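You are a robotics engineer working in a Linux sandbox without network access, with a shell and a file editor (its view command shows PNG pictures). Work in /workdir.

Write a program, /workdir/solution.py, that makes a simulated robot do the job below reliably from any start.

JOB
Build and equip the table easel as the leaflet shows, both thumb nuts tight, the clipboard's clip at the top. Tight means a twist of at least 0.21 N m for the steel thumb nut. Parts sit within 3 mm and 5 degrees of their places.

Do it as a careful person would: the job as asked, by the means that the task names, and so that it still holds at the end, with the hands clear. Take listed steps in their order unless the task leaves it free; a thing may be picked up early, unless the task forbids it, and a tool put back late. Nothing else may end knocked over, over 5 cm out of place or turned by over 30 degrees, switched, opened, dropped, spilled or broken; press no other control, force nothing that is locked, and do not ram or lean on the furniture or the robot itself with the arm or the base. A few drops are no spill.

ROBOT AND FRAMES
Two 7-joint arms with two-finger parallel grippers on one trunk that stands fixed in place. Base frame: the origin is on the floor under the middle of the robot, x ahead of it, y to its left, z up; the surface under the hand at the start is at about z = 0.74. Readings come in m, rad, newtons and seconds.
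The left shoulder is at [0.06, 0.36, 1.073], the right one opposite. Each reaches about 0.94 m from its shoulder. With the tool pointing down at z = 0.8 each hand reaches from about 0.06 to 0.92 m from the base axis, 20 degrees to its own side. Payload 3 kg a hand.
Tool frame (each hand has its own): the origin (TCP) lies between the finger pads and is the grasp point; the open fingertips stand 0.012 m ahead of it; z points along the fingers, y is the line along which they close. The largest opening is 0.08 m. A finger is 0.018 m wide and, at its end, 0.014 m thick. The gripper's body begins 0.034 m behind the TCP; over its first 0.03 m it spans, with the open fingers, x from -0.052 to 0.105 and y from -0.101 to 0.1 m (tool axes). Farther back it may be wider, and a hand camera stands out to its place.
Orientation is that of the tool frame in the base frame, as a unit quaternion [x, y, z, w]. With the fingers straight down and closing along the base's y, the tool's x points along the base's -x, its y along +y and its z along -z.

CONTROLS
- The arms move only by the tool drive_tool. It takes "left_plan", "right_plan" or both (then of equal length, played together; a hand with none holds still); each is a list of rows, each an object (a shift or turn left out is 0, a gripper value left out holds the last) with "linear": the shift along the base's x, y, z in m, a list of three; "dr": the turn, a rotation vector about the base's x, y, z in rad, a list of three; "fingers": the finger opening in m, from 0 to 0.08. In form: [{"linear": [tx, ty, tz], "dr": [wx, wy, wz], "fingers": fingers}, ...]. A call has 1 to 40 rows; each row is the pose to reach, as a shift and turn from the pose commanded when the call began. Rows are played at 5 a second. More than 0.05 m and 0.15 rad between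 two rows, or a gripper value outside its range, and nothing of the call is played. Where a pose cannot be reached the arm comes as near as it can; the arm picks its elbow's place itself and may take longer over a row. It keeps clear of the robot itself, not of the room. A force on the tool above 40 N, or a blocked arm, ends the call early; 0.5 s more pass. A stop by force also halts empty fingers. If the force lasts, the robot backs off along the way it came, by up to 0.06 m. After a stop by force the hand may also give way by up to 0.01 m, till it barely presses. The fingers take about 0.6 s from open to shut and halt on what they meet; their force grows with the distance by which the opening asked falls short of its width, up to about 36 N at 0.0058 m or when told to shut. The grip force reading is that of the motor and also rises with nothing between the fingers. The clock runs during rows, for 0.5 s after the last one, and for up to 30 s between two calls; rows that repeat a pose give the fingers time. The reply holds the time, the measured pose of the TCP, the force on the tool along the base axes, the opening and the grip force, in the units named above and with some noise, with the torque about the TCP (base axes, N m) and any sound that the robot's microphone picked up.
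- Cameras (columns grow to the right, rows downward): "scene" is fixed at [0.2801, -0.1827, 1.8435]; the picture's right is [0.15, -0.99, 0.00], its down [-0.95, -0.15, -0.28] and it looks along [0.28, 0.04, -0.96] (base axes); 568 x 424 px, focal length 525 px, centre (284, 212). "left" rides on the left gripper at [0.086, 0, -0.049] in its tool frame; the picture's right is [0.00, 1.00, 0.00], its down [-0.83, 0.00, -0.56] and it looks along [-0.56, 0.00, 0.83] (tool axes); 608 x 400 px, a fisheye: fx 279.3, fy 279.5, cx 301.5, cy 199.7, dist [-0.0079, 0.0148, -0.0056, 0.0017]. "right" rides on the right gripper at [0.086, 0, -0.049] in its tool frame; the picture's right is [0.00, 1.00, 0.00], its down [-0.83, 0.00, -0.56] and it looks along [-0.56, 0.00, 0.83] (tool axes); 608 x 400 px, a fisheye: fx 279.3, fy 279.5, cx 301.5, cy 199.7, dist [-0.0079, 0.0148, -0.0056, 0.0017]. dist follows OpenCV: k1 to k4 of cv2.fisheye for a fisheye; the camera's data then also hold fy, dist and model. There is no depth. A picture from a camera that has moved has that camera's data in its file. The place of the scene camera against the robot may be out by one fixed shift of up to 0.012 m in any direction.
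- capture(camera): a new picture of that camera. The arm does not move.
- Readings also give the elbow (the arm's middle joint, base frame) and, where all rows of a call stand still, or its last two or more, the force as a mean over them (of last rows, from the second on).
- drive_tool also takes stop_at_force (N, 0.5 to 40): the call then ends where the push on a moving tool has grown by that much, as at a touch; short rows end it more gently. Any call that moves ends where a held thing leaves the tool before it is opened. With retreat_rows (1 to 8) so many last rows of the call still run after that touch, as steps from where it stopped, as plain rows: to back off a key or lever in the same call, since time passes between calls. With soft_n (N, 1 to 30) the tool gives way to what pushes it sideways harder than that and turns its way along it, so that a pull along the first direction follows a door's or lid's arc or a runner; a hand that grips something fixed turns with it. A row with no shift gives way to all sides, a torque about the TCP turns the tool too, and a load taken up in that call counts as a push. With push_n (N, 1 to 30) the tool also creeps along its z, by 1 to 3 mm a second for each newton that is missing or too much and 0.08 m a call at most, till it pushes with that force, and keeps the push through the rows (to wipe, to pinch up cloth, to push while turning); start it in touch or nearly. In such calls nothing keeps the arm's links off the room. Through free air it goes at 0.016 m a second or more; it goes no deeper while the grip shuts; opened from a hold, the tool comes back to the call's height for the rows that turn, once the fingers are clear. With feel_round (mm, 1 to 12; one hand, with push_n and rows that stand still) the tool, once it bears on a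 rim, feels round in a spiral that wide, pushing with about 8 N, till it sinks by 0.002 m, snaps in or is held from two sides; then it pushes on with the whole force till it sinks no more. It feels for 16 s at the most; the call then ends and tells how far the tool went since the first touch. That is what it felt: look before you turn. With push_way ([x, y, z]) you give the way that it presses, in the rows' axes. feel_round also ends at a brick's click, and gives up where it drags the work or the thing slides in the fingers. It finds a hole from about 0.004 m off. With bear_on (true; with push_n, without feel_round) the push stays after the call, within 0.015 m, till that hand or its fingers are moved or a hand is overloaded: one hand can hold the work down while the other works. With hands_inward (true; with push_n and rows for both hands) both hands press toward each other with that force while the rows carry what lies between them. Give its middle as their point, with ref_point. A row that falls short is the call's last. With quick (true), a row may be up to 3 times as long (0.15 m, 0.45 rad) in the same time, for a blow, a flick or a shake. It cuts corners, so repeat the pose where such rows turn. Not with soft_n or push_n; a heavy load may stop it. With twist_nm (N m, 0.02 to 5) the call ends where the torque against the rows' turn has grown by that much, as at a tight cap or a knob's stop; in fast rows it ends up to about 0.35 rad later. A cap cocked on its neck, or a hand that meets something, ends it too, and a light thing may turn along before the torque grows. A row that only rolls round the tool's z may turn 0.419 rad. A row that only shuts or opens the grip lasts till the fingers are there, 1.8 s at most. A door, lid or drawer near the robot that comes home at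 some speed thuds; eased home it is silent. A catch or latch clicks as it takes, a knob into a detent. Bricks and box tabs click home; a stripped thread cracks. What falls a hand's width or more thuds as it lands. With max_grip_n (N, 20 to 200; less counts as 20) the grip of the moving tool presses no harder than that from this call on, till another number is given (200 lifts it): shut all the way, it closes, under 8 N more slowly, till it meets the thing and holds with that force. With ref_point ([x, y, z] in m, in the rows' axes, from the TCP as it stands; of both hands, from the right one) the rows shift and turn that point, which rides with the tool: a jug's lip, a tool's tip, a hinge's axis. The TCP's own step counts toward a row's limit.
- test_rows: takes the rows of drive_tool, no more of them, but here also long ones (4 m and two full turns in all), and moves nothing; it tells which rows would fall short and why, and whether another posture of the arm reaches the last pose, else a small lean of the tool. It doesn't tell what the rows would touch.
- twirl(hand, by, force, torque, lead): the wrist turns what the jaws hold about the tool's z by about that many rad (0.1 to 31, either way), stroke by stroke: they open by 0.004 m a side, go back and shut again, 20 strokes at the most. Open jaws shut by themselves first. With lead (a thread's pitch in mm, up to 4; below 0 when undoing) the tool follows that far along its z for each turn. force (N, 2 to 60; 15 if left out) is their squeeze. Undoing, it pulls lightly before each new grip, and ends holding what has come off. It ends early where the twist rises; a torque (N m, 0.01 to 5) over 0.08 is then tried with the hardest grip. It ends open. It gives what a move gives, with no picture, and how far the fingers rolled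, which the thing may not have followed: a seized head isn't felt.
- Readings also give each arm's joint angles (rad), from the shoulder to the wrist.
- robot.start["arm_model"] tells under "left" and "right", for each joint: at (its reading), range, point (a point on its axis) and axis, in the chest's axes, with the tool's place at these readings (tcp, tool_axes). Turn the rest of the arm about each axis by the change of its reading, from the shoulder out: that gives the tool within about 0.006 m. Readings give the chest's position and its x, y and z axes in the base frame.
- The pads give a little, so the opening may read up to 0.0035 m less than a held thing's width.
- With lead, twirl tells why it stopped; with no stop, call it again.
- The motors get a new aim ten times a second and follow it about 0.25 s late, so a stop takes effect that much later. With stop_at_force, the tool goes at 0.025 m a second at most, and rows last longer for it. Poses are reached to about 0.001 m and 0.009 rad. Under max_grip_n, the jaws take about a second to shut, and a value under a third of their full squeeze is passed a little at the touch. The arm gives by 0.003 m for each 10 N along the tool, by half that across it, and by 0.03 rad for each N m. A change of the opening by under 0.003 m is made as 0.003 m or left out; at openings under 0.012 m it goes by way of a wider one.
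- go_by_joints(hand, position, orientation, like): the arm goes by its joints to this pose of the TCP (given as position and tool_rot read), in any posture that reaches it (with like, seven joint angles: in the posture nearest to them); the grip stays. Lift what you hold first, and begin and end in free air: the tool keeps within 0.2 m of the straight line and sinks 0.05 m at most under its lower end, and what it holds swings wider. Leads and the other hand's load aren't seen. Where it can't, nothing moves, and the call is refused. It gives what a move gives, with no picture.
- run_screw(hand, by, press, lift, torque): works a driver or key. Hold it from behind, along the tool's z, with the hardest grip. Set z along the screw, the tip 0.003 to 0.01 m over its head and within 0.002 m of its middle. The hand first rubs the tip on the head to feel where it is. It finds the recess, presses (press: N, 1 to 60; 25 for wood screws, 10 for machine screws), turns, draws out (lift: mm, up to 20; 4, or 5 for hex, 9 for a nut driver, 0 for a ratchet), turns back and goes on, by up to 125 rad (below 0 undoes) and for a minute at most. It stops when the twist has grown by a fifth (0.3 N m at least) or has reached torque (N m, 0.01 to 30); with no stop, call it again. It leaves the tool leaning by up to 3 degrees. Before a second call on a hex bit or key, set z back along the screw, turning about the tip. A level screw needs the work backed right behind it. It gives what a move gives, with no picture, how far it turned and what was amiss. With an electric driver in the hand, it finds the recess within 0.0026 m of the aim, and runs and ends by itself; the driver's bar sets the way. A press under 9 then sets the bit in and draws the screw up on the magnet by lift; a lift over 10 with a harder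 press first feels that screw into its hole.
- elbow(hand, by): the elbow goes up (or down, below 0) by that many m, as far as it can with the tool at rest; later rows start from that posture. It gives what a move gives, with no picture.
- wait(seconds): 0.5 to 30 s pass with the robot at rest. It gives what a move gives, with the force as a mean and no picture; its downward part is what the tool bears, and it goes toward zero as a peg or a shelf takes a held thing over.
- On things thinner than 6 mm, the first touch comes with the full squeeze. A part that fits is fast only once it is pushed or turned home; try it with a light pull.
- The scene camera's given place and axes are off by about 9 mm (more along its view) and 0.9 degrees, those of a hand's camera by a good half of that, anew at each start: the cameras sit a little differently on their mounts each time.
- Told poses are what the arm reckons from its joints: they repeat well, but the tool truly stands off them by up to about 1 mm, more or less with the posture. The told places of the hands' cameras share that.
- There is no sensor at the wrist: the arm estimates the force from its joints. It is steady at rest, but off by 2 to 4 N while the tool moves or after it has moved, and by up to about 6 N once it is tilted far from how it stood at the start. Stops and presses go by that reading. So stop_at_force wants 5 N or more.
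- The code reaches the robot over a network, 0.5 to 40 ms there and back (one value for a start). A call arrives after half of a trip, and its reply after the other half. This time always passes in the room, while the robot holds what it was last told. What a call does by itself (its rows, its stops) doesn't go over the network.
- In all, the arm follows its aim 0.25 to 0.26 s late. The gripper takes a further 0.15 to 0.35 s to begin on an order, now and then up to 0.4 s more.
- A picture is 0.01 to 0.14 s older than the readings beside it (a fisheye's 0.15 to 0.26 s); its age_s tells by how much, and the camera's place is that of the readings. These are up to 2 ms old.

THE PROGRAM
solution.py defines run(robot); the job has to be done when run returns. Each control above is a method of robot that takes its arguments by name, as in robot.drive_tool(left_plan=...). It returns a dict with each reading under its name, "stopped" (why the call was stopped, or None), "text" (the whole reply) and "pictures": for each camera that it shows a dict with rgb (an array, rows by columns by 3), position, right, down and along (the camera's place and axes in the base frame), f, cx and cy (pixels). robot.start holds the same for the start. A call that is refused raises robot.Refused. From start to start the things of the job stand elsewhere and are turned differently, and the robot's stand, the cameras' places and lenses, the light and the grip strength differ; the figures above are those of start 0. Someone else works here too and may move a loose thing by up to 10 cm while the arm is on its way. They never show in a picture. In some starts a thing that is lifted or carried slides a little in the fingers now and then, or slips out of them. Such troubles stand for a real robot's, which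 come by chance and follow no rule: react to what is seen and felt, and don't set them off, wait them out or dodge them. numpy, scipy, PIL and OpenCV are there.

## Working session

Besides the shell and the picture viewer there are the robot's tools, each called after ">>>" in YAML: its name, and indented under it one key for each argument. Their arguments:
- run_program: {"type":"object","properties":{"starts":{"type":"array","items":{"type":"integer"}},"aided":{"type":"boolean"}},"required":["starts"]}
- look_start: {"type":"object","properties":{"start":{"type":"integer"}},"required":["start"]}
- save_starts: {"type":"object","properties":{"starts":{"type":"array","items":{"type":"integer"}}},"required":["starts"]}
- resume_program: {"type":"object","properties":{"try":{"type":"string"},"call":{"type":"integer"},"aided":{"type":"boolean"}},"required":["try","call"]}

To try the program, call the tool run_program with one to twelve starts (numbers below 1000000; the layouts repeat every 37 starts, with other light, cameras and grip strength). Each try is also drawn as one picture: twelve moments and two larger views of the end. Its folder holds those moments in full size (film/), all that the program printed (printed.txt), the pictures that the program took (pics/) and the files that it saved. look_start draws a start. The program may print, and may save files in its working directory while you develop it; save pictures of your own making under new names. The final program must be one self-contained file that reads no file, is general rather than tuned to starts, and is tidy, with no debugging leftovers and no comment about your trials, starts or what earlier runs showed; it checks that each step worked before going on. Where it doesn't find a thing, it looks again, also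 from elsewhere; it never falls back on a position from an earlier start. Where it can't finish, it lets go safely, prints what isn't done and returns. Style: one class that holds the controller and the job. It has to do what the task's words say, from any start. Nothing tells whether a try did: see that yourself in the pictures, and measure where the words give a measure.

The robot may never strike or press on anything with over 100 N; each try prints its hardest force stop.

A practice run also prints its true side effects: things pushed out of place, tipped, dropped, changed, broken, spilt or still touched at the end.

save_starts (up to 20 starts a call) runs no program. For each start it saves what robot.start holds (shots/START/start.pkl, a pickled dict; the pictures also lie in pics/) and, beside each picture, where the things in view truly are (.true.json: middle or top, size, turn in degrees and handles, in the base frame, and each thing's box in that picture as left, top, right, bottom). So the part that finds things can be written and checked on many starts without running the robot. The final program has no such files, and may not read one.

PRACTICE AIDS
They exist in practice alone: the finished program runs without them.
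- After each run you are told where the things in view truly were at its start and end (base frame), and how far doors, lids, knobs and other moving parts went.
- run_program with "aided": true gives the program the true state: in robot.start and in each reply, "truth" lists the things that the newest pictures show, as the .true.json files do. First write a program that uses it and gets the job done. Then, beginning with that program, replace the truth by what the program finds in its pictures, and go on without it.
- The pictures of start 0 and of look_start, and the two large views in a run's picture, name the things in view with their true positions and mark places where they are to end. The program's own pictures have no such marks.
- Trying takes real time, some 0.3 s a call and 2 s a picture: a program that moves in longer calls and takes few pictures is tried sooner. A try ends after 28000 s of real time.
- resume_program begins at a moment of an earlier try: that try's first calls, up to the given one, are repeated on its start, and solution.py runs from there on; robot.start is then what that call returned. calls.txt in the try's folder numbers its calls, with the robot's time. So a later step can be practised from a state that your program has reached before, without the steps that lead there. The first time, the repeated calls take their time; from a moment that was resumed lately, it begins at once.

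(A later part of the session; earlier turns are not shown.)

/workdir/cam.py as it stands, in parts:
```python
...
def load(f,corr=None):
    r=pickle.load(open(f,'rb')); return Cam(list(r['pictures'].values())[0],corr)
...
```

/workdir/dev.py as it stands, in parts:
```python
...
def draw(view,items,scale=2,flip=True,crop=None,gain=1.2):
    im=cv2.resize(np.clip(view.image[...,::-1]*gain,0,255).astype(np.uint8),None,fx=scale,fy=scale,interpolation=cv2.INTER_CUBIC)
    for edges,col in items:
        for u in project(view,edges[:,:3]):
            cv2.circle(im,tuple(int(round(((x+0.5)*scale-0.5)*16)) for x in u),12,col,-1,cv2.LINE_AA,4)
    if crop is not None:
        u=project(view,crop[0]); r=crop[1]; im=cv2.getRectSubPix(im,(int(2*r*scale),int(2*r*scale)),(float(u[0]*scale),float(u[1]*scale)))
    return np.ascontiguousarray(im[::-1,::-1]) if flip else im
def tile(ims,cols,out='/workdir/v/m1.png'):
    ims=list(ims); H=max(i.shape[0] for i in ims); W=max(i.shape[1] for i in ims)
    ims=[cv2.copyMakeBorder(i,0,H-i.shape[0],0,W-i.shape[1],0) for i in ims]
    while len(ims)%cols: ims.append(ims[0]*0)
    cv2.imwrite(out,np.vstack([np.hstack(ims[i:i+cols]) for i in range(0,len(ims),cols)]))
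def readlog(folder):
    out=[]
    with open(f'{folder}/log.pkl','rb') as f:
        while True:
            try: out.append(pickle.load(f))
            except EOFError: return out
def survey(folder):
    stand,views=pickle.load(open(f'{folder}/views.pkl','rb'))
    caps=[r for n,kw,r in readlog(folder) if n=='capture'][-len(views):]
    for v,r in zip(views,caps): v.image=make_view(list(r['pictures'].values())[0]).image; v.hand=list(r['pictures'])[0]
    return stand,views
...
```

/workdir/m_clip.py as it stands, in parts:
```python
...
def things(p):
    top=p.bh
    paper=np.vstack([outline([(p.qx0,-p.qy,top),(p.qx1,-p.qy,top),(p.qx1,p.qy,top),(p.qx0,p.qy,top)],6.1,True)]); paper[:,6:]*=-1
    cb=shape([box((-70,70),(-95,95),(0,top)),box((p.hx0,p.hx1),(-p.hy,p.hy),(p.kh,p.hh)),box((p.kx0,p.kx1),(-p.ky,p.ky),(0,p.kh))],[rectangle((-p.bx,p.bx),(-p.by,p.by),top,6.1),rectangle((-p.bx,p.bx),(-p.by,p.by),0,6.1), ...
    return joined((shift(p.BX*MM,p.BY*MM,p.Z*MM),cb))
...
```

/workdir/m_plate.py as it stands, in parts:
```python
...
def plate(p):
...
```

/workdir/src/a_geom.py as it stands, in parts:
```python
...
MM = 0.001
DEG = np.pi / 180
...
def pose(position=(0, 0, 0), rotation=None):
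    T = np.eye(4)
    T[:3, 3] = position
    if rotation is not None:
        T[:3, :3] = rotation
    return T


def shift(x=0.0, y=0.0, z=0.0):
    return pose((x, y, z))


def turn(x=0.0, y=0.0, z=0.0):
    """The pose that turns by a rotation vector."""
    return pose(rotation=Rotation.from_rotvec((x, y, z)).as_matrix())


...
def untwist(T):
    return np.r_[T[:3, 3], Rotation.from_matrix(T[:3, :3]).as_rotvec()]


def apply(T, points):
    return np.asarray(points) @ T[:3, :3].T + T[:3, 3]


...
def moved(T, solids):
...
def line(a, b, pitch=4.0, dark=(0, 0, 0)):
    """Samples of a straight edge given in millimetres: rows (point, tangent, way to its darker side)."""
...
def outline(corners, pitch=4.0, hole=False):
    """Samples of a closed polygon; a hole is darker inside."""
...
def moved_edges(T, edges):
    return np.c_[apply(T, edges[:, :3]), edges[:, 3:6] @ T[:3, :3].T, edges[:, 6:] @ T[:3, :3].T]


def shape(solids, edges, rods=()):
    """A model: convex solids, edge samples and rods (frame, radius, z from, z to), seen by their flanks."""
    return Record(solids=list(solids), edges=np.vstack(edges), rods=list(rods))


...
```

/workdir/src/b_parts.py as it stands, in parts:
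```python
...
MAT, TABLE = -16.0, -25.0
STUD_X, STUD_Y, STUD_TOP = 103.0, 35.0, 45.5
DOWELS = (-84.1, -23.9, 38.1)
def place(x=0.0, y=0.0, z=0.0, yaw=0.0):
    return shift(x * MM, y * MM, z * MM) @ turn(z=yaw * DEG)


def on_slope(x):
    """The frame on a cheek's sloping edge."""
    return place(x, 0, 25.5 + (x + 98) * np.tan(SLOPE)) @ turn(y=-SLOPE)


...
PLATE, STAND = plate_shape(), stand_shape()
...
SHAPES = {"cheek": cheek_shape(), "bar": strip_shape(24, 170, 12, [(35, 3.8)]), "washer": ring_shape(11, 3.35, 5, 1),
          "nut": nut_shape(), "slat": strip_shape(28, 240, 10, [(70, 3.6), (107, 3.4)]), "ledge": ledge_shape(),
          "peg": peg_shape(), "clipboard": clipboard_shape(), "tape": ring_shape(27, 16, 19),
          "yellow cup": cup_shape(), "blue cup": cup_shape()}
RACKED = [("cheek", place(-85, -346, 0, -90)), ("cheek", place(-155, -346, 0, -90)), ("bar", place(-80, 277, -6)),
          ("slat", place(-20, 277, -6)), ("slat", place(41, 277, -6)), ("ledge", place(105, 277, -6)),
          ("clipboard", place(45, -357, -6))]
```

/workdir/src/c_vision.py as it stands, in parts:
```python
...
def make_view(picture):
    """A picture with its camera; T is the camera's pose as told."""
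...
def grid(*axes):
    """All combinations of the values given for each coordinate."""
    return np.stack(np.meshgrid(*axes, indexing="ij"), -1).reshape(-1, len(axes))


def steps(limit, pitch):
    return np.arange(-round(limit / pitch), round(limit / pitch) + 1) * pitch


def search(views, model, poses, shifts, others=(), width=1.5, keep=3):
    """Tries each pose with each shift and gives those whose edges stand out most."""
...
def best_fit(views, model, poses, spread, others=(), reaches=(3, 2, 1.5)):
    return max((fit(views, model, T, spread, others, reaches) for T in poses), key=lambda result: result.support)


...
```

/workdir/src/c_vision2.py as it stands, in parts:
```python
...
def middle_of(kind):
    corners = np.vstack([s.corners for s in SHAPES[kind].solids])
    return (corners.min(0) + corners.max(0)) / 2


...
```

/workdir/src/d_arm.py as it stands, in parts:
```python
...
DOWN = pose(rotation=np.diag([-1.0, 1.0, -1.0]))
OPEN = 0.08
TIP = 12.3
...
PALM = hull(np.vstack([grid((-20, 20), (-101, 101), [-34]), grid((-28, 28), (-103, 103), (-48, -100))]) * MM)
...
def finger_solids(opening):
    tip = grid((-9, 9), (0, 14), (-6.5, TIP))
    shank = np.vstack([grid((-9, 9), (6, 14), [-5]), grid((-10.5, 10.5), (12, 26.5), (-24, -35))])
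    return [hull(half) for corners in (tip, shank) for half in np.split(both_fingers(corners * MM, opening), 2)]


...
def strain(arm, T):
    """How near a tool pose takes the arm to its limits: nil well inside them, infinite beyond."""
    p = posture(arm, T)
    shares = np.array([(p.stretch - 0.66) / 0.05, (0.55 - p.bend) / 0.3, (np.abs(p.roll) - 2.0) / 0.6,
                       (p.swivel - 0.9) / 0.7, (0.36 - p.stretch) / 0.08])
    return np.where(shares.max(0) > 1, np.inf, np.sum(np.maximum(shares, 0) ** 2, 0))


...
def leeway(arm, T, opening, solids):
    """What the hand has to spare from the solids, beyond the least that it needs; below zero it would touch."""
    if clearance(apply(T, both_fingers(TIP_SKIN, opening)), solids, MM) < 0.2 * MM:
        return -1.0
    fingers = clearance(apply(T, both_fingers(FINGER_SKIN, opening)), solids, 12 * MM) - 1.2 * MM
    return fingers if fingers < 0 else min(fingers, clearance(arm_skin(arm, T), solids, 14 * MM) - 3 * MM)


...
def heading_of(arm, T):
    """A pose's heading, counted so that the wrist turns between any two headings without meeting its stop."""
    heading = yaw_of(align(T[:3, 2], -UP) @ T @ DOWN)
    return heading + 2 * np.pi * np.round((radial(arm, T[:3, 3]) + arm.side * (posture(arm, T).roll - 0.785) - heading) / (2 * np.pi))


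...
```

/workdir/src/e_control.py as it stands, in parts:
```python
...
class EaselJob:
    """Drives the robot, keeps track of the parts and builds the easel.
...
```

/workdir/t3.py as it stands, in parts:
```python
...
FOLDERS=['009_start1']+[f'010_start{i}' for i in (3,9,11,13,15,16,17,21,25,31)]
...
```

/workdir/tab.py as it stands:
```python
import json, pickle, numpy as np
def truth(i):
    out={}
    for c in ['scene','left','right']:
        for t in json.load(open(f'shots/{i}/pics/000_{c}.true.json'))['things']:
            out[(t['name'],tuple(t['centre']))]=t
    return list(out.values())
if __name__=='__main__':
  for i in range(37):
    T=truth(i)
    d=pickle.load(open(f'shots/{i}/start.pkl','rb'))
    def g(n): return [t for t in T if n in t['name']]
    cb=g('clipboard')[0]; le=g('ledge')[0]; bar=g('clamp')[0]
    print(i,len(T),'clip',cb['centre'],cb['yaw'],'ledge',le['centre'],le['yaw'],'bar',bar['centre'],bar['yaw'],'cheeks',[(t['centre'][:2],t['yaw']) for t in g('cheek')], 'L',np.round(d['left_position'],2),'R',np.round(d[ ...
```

```bash
cd /workdir; cat > src/d_grips.py <<'EOF'
# ---------------------------------------------------------------- grips and seats

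def grips(width, spots, headings, leans=range(-36, 37, 6), force=36, cost=0.0):
    """Tool poses in a part's frame.  A spot is (x, y, height of the fingertips) in mm; the first is the best."""
    rows = []
    for rank, (x, y, z) in enumerate(spots):
        for heading, lean in grid(headings, leans):
            height = z + TIP * np.cos(lean * DEG) + 9 * abs(np.sin(lean * DEG))
            rows.append(Record(T=place(x, y, height, heading) @ turn(y=lean * DEG) @ DOWN, width=width * MM, force=force,
                               cost=cost + 0.25 * np.sqrt(rank) + (lean / 24) ** 2))
    return rows


ALL_ROUND = np.arange(0, 360, 15)
STRIP_SPOTS = [(0, y, z) for z in (-2, 1) for y in (0, -20, 20, -40, 40)]
GRIPS = {"cheek": grips(12, [(10, 0, 42), (10, 0, 50)], (0, 180)),
         "bar": grips(24, STRIP_SPOTS, (-90, 90)),
         "slat": grips(28, STRIP_SPOTS, (-90, 90)),
         "ledge": grips(32, STRIP_SPOTS, (-90, 90)),
         "washer": grips(22, [(0, 0, 0.9)], ALL_ROUND, range(-24, 25, 12)),
         "nut": grips(27.4, [(0, 0, 6.3), (0, 0, 2)], ALL_ROUND, range(-48, 49, 12)),
         "peg": grips(13.6, [(0, 0, 12), (0, 0, 16)], ALL_ROUND, range(-48, 49, 12)),
         "clipboard": grips(9.5, [(58.2, 0, 10)], (-90, 90)) + grips(29, [(58.2, 0, 10)], (0, 180), cost=0.5),
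         "tape": grips(54, [(0, 0, 3), (0, 0, 8)], ALL_ROUND, range(-24, 25, 12), force=25),
         "yellow cup": grips(50, [(0, 0, 24), (0, 0, 30)], ALL_ROUND, range(-24, 25, 8), force=20)}
GRIPS["blue cup"] = GRIPS["yellow cup"]


def alike(kind):
    """The turns that leave a part as it was."""
    angles = ALL_ROUND if kind in ROUND else (0, 180) if kind in ("bar", "slat") else (0,)
    return [place(yaw=a) for a in angles]


def joint(name, kind, seat, entry, hosts=()):
    """A part's place in the plate's frame, how far it sinks in there (mm), and the joints that carry it."""
    return Record(name=name, kind=kind, seat=seat, entry=entry * MM, hosts=hosts)


CHEEKS = ("left cheek", "right cheek")
SIDES = (("left", 1), ("right", -1))
JOINTS = [*(joint(f"{name} cheek", "cheek", place(0, 70 * side), 11) for name, side in SIDES),
          joint("clamp bar", "bar", place(STUD_X, 0, 15), STUD_TOP - 15),
          *(joint(f"{name} washer", "washer", place(STUD_X, STUD_Y * side, 27), STUD_TOP - 27) for name, side in SIDES),
          *(joint(f"{name} nut", "nut", place(STUD_X, STUD_Y * side, 32), STUD_TOP - 32) for name, side in SIDES),
          joint("middle slat", "slat", on_slope(DOWELS[1]), 7.5, CHEEKS),
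          joint("top slat", "slat", on_slope(DOWELS[2]), 7.5, CHEEKS),
          joint("ledge", "ledge", on_slope(DOWELS[0]), 7.5, CHEEKS),
          *(joint(f"{name} peg", "peg", on_slope(DOWELS[2]) @ place(0, 107 * side, 1), 9, ("top slat",)) for name, side in SIDES),
          joint("clipboard", "clipboard", on_slope(DOWELS[0]) @ place(62.5, 0, 10), 18, ("ledge",)),
          joint("tape", "tape", place(80, -164), 20),
          joint("yellow cup", "yellow cup", place(-2, -164, -12), 12),
          joint("blue cup", "blue cup", place(-78, -164, -12), 12)]
EOF
cat > src/f_handle.py <<'EOF'
    # ------------------------------------------------------------ planning

    def jaws_for(self, arm, T, width, solids):
        """The widest useful opening with which the hand can come in to a grip, or None."""
        for spare in (16 * MM, 10 * MM, 6 * MM, 4 * MM):
            if all(leeway(arm, T @ shift(z=-back), width + spare, solids) >= 0 for back in (0, 0.012, 0.03)):
                return width + spare
        return None

    def plan(self, thing, goals, arms=None):
        """The easiest way for one hand to take a thing and set it down at one of the goals, or None."""
        table, solids, options = GRIPS[thing.kind], self.solids(thing), []
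        holds = np.array([grip.T for grip in table])
        poses = np.array([thing.T] + [goal @ S for goal in goals for S in alike(thing.kind)])
        tools = poses[:, None] @ holds
        slant = np.arccos(-tools[..., 2, 2].clip(-1, 1))
        for arm in arms or self.arms:
            effort = strain(arm, tools) + strain(arm, shift(z=0.04) @ tools) + 0.5 * slant ** 2
            total = effort[0] + effort[1:] + [grip.cost for grip in table] + 0.1 * arm.parked
            options += [(total[i, g], arm, i + 1, g) for i, g in np.argwhere(np.isfinite(total))]
        known = {}

        def jaws(arm, i, g):
            key = arm.name, tools[i, g].round(5).tobytes()
            if key not in known:
                around = solids + moved(poses[i], SHAPES[thing.kind].solids)
                known[key] = self.jaws_for(arm, tools[i, g], table[g].width, around)
            return known[key]

        for cost, arm, i, g in sorted(options, key=lambda option: option[0]):
            if jaws(arm, 0, g) and jaws(arm, i, g):
                return Record(cost=cost, arm=arm, grip=table[g], goal=poses[i], jaws=jaws(arm, 0, g), release=jaws(arm, i, g))
        return None
EOF
cat > fake.py <<'EOF'
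import glob,time,pickle
exec(compile('\n\n'.join(open(f).read().rstrip()+'\n' for f in sorted(glob.glob('/workdir/src/*.py'))),'all','exec'))
from tab import truth
np.set_printoptions(precision=2,suppress=True,linewidth=200)
def mm(T): return np.r_[T[:3,3]*1000, untwist(T)[3:]/DEG].round(1)
NAMES={'washer':'washer','nut':'nut','peg':'peg','tape':'tape','yellow':'yellow cup','blue':'blue cup'}
def fake(i):
    st=pickle.load(open(f'/workdir/shots/{i}/start.pkl','rb'))
    j=EaselJob(Record(start=st)); T=truth(i); le=[t for t in T if 'ledge' in t['name']][0]
    j.stand=j.plate=pose(np.array(le['centre'])-[.105,.277,.008])
    j.things=[Record(kind=k,T=j.stand@A,seat=None) for k,A in RACKED]
    for t in T:
        for k,kind in NAMES.items():
            if k in t['name']:
                c=np.array(t['centre']); l=apply(inv(j.stand),c)
                R=turn(y=-t['tilt']*DEG) if l[0]<-0.205 or t['tilt']>80 else turn(x=-t['tilt']*DEG)
                j.things.append(Record(kind=kind,T=pose(c)@R@pose(-middle_of(kind)),seat=None))
    return j
EOF
cat > t6.py <<'EOF'
from fake import *
import sys
for i in map(int,sys.argv[1:]):
    j=fake(i); print(i,mm(j.plate)[:2])
    for J in JOINTS:
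        t0=time.time()
        ps=[(j.plan(t,[j.plate@J.seat]),t) for t in j.things if t.kind==J.kind and t.seat is None]
        ok=[x for x in ps if x[0]]
        p,t=min(ok,key=lambda x:x[0].cost) if ok else ps[0]
        print(f'  {J.name:14s}',(p.arm.name,round(p.cost,2),mm(p.grip.T@inv(DOWN)),p.jaws,p.release,'head',round(heading_of(p.arm,p.goal@p.grip.T)/DEG)) if p else None,f'{time.time()-t0:.1f}s')
        t.seat=J.seat; t.T=j.plate@J.seat
EOF
python t6.py 0 4 24
```

```text
0 [ 625. -127.]
  left cheek     ('right', np.float64(0.15), array([10. ,  0. , 55.2,  0. ,  6. ,  0. ]), 0.028, 0.028, 'head', 0) 0.1s
  right cheek    ('right', np.float64(0.47), array([10. ,  0. , 55.2,  0. ,  6. ,  0. ]), 0.028, 0.028, 'head', 0) 0.1s
  clamp bar      None 5.7s
  left washer    ('right', np.float64(0.31), array([ 0. ,  0. , 14.8, -3.1, 11.7, 29.9]), 0.038, 0.038, 'head', -30) 0.6s
  right washer   None 0.3s
  left nut       ('right', np.float64(0.29), array([ 0. ,  0. , 20.2, -1.6, 11.9, 14.9]), 0.0434, 0.0434, 'head', 105) 0.3s
  right nut      ('right', np.float64(0.33), array([ 0. ,  0. , 20.2, -1.6, 11.9, 14.9]), 0.0434, 0.0434, 'head', 15) 0.1s
  middle slat    ('left', np.float64(0.07), array([  0. ,   0. ,  10.3,   0. ,   0. , -90. ]), 0.038, 0.044, 'head', -90) 0.1s
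  top slat       ('left', np.float64(0.14), array([  0. ,   0. ,  11.2,   4.7,   4.7, -89.9]), 0.044, 0.044, 'head', -89) 0.0s
  ledge          ('left', np.float64(1.28), array([  0. ,  40. ,  13.3,   0. ,   0. , -90. ]), 0.048, 0.048, 'head', -90) 0.7s
  left peg       ('right', np.float64(0.28), array([ 0. ,  0. , 25.9,  0. , 12. ,  0. ]), 0.0296, 0.0296, 'head', 0) 0.2s
  right peg      ('right', np.float64(0.33), array([ 0. ,  0. , 25.9, -3.1, 11.7, 29.9]), 0.0296, 0.0296, 'head', 14) 0.1s
  clipboard      ('right', np.float64(0.79), array([58.2,  0. , 23.9,  0. , 12. ,  0. ]), 0.045, 0.045, 'head', 0) 0.1s
  tape           ('right', np.float64(0.07), array([ 0. ,  0. , 15.3,  0. ,  0. , 90. ]), 0.07, 0.07, 'head', 90) 0.2s
  yellow cup     ('right', np.float64(0.14), array([  0. ,   0. ,  37.4,  12.6,  -0. , 179.6]), 0.066, 0.066, 'head', 105) 1.1s
  blue cup       ('right', np.float64(2.4), array([  0. ,   0. ,  38.9,  12.6, -21.8,  59.1]), 0.066, 0.056, 'head', 105) 2.9s
4 [575. -77.]
  left cheek     ('right', np.float64(0.49), array([10. ,  0. , 55.2,  0. ,  6. ,  0. ]), 0.028, 0.028, 'head', 0) 0.2s
  right cheek    ('right', np.float64(1.75), array([10. ,  0. , 64.5,  0. , 18. ,  0. ]), 0.028, 0.028, 'head', 0) 0.1s
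  clamp bar      None 6.9s
  left washer    ('right', np.float64(0.29), array([ 0. ,  0. , 14.8, -6.3, 10.9, 59.8]), 0.038, 0.038, 'head', -15) 0.6s
  right washer   ('right', np.float64(0.47), array([  0. ,   0. ,  14.8, -14.1,   5.9, 134.4]), 0.026, 0.038, 'head', -15) 0.4s
  left nut       ('left', np.float64(0.01), array([ 0. ,  0. , 18.6,  0. ,  0. ,  0. ]), 0.0434, 0.0434, 'head', 0) 0.2s
  right nut      ('left', np.float64(0.29), array([  0. ,   0. ,  20.2,   7.9,  10.2, -74.7]), 0.0434, 0.0434, 'head', -195) 0.1s
  middle slat    ('left', np.float64(0.15), array([  0. ,   0. ,  11.2,   4.7,   4.7, -89.9]), 0.038, 0.044, 'head', -89) 0.1s
  top slat       ('left', np.float64(0.38), array([  0. ,   0. ,  11.9,   9.4,   9.4, -89.6]), 0.044, 0.044, 'head', -88) 0.0s
  ledge          ('left', np.float64(2.0), array([  0. ,  40. ,  13.3,   0. ,   0. , -90. ]), 0.048, 0.048, 'head', -90) 0.8s
  left peg       ('left', np.float64(0.28), array([  0. ,   0. ,  25.9, -15.7,   4.2, 149.3]), 0.0296, 0.0296, 'head', 0) 0.2s
  right peg      ('left', np.float64(0.31), array([  0. ,   0. ,  25.9,  -6.3, -10.9, -59.8]), 0.0296, 0.0296, 'head', -166) 0.1s
  clipboard      ('right', np.float64(0.82), array([58.2,  0. , 23.9,  0. , 12. ,  0. ]), 0.045, 0.045, 'head', 0) 0.1s
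  tape           ('right', np.float64(0.03), array([ 0. ,  0. , 15.3,  0. ,  0. , 90. ]), 0.07, 0.07, 'head', 90) 0.3s
  yellow cup     ('right', np.float64(0.29), array([ 0. ,  0. , 37.4,  0. , -8. ,  0. ]), 0.066, 0.066, 'head', 105) 0.7s
  blue cup       ('left', np.float64(0.11), array([  0. ,   0. ,  36.3,   0. ,   0. , -75. ]), 0.066, 0.056, 'head', -75) 0.1s
24 [675. -77.]
  left cheek     ('right', np.float64(0.07), array([ 10. ,   0. ,  54.3,   0. ,   0. , 180. ]), 0.028, 0.028, 'head', 180) 0.1s
  right cheek    ('right', np.float64(0.31), array([10. ,  0. , 55.2,  0. ,  6. ,  0. ]), 0.028, 0.028, 'head', 0) 0.0s
  clamp bar      None 2.7s
  left washer    ('right', np.float64(0.3), array([  0. ,   0. ,  14.8,  15.7,  -4.2, 149.3]), 0.038, 0.038, 'head', 0) 0.4s
  right washer   None 0.1s
  left nut       ('right', np.float64(0.29), array([  0. ,   0. ,  20.2,  17.3,  -2.3, 164.2]), 0.0314, 0.0434, 'head', 15) 0.2s
  right nut      ('right', np.float64(0.29), array([ 0. ,  0. , 20.2, -6.3, 10.9, 59.8]), 0.0434, 0.0434, 'head', 165) 0.2s
  middle slat    ('left', np.float64(0.11), array([  0. ,   0. ,  10.3,   0. ,   0. , -90. ]), 0.038, 0.044, 'head', -90) 0.1s
  top slat       ('left', np.float64(0.07), array([  0. ,   0. ,  10.3,   0. ,   0. , -90. ]), 0.044, 0.044, 'head', -90) 0.0s
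  ledge          ('left', np.float64(1.59), array([  0. ,  40. ,  13.3,   0. ,   0. , -90. ]), 0.048, 0.048, 'head', -90) 0.6s
  left peg       ('right', np.float64(0.13), array([  0. ,   0. ,  24.3,   0. ,   0. , 135. ]), 0.0236, 0.0296, 'head', -15) 0.2s
  right peg      ('right', np.float64(0.28), array([ 0. ,  0. , 25.9,  0. , 12. ,  0. ]), 0.0296, 0.0296, 'head', 0) 0.1s
  clipboard      ('right', np.float64(0.62), array([58.2,  0. , 23.2,  0. ,  6. ,  0. ]), 0.045, 0.045, 'head', 0) 0.1s
  tape           ('right', np.float64(0.3), array([ 0. ,  0. , 16.9,  0. , 12. ,  0. ]), 0.07, 0.07, 'head', -15) 0.5s
  yellow cup     ('right', np.float64(0.13), array([  0. ,   0. ,  37.4,  11.5,  -1.5, 164.6]), 0.066, 0.066, 'head', 90) 0.8s
  blue cup       ('right', np.float64(0.15), array([   0. ,    0. ,   37.4,   10.5,    2.8, -149.7]), 0.066, 0.056, 'head', 75) 0.2s
```

```bash
cd /workdir; cat > t7.py <<'EOF'
from dev import *
ims=[]
for f in ['009_start1','010_start3','010_start15','010_start21']:
    st,vs=survey('runs/'+f); log=readlog('runs/'+f)
    v=make_view(log[0][2]['pictures']['scene'])
    L=st@place(168,0,TABLE)@turn(y=22*DEG)
    E=moved_edges(L,np.vstack([outline([(0,-330,0),(0,280,0),(0,280,330),(0,-330,330)]),line((0,0,0),(0,0,330))]))
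    ims.append(draw(v,[(E,(0,0,255)),(moved_edges(st,STAND.edges),(0,255,0))],scale=1.5,flip=False,gain=1))
tile(ims,2)
EOF
python t7.py
```

```text
(no output)
```

View /workdir/v/m1.png

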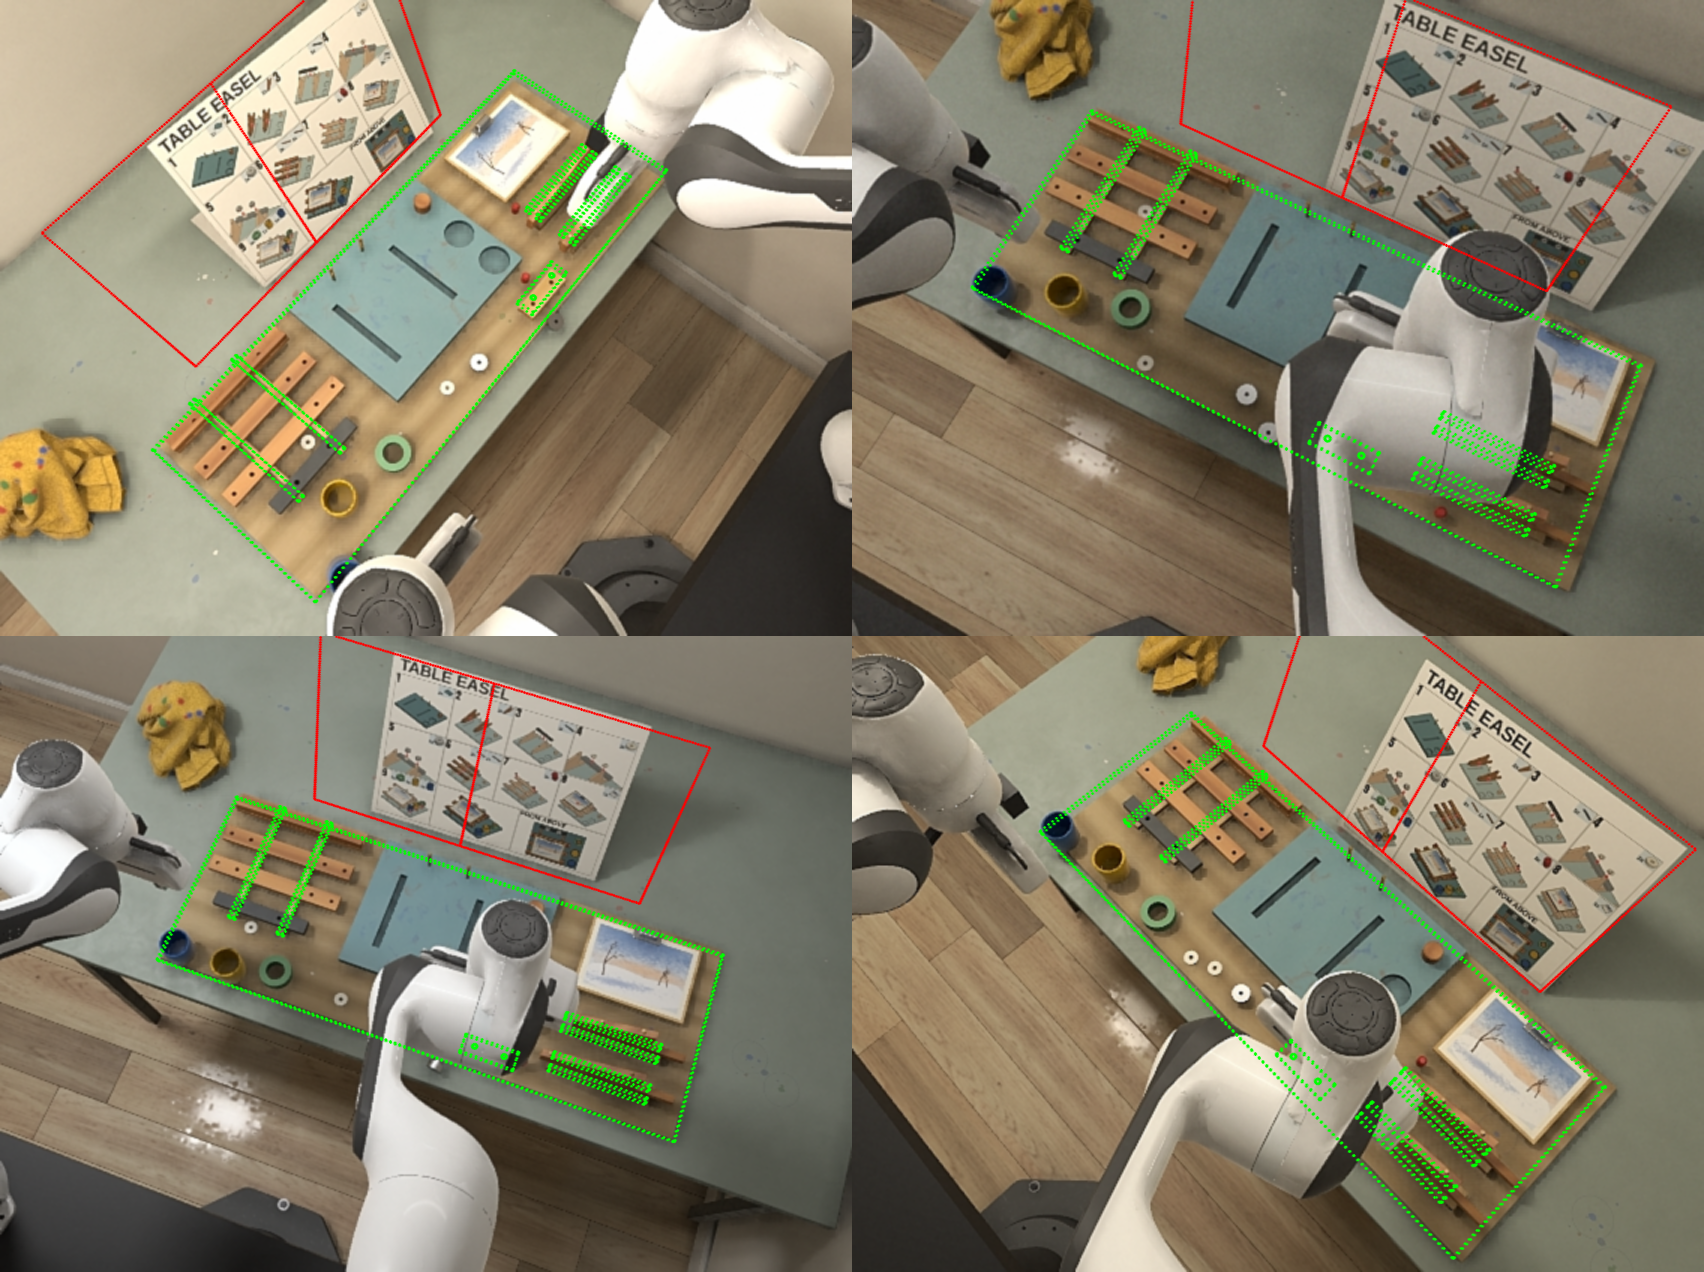

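```bash
cd /workdir; cat > t7.py <<'EOF'
from t3 import *
ims=[]
def sheet(w,h): return shape([],[outline([(0,-w/2,0),(0,w/2,0),(0,w/2,h),(0,-w/2,h)],8)])
for f in FOLDERS:
    st,vs=survey('runs/'+f); log=readlog('runs/'+f)
    mounts={v.hand:inv(v.tool)@v.T for v in vs}; views=[]; last=log[0][2]
    for n,kw,r in log:
        if n=='capture':
            h=kw['camera']; v=make_view(r['pictures'][h]); v.tool=pose(last[h+'_position'],Rotation.from_quat(last[h+'_tool_rot']).as_matrix()); v.T=v.tool@mounts[h]; v.blinds=moved(v.tool,finger_solids(OPEN)+[PALM]); views.append(v)
        elif 'left_position' in r: last=r
    best=None
    for w,h in [(420,297)]:
        M=sheet(w,h)
        P=search(views,M,[st@place(175,-80,TABLE)@turn(y=a*DEG) for a in range(10,35,2)],grid(steps(.04,.004),steps(.14,.004),[0]),width=2)
        r=best_fit(views,M,P,(10,10,10,0.2,3,1),reaches=(6,4,3,2)); print(f,w,h,round(r.support,2),r.count,mm(inv(st)@r.T))
    if len(ims)<4: ims+=[draw(v,[(moved_edges(r.T,M.edges),(0,0,255))],scale=1.2) for v in views[:2]]
tile(ims,2)
EOF
python t7.py
```

```text
009_start1 420 297 0.99 582.39185 [181.07 -92.92 -18.89   0.69  29.86  -2.39]
010_start3 420 297 0.89 624.0137 [ 159.77 -173.72  -18.79    0.14   30.58   -0.48]
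010_start9 420 297 0.95 682.5121 [ 171.8  -106.86  -18.91   -0.61   29.98    2.2 ]
010_start11 420 297 0.86 658.8308 [150.31 -28.68 -16.7    0.03  30.37   0.42]
010_start13 420 297 0.7 493.39493 [183.34 -30.48 -21.94   0.21  18.89  -1.69]
010_start15 420 297 0.96 727.52484 [179.08 -35.02 -18.84  -0.17  29.82   0.45]
010_start16 420 297 0.68 472.32715 [ 180.62 -111.18  -22.11   -1.21   28.86    5.99]
010_start17 420 297 0.96 633.9813 [ 168.26 -115.75  -18.73   -0.17   30.06    0.71]
010_start21 420 297 0.68 535.42786 [ 158.46 -111.35  -19.11   -0.12   31.25    1.53]
010_start25 420 297 0.73 600.5192 [186.44 -35.38 -26.49   2.27  30.31  -0.12]
010_start31 420 297 0.39 290.38556 [190.17 -68.02 -30.78   2.62  30.42   1.13]
```

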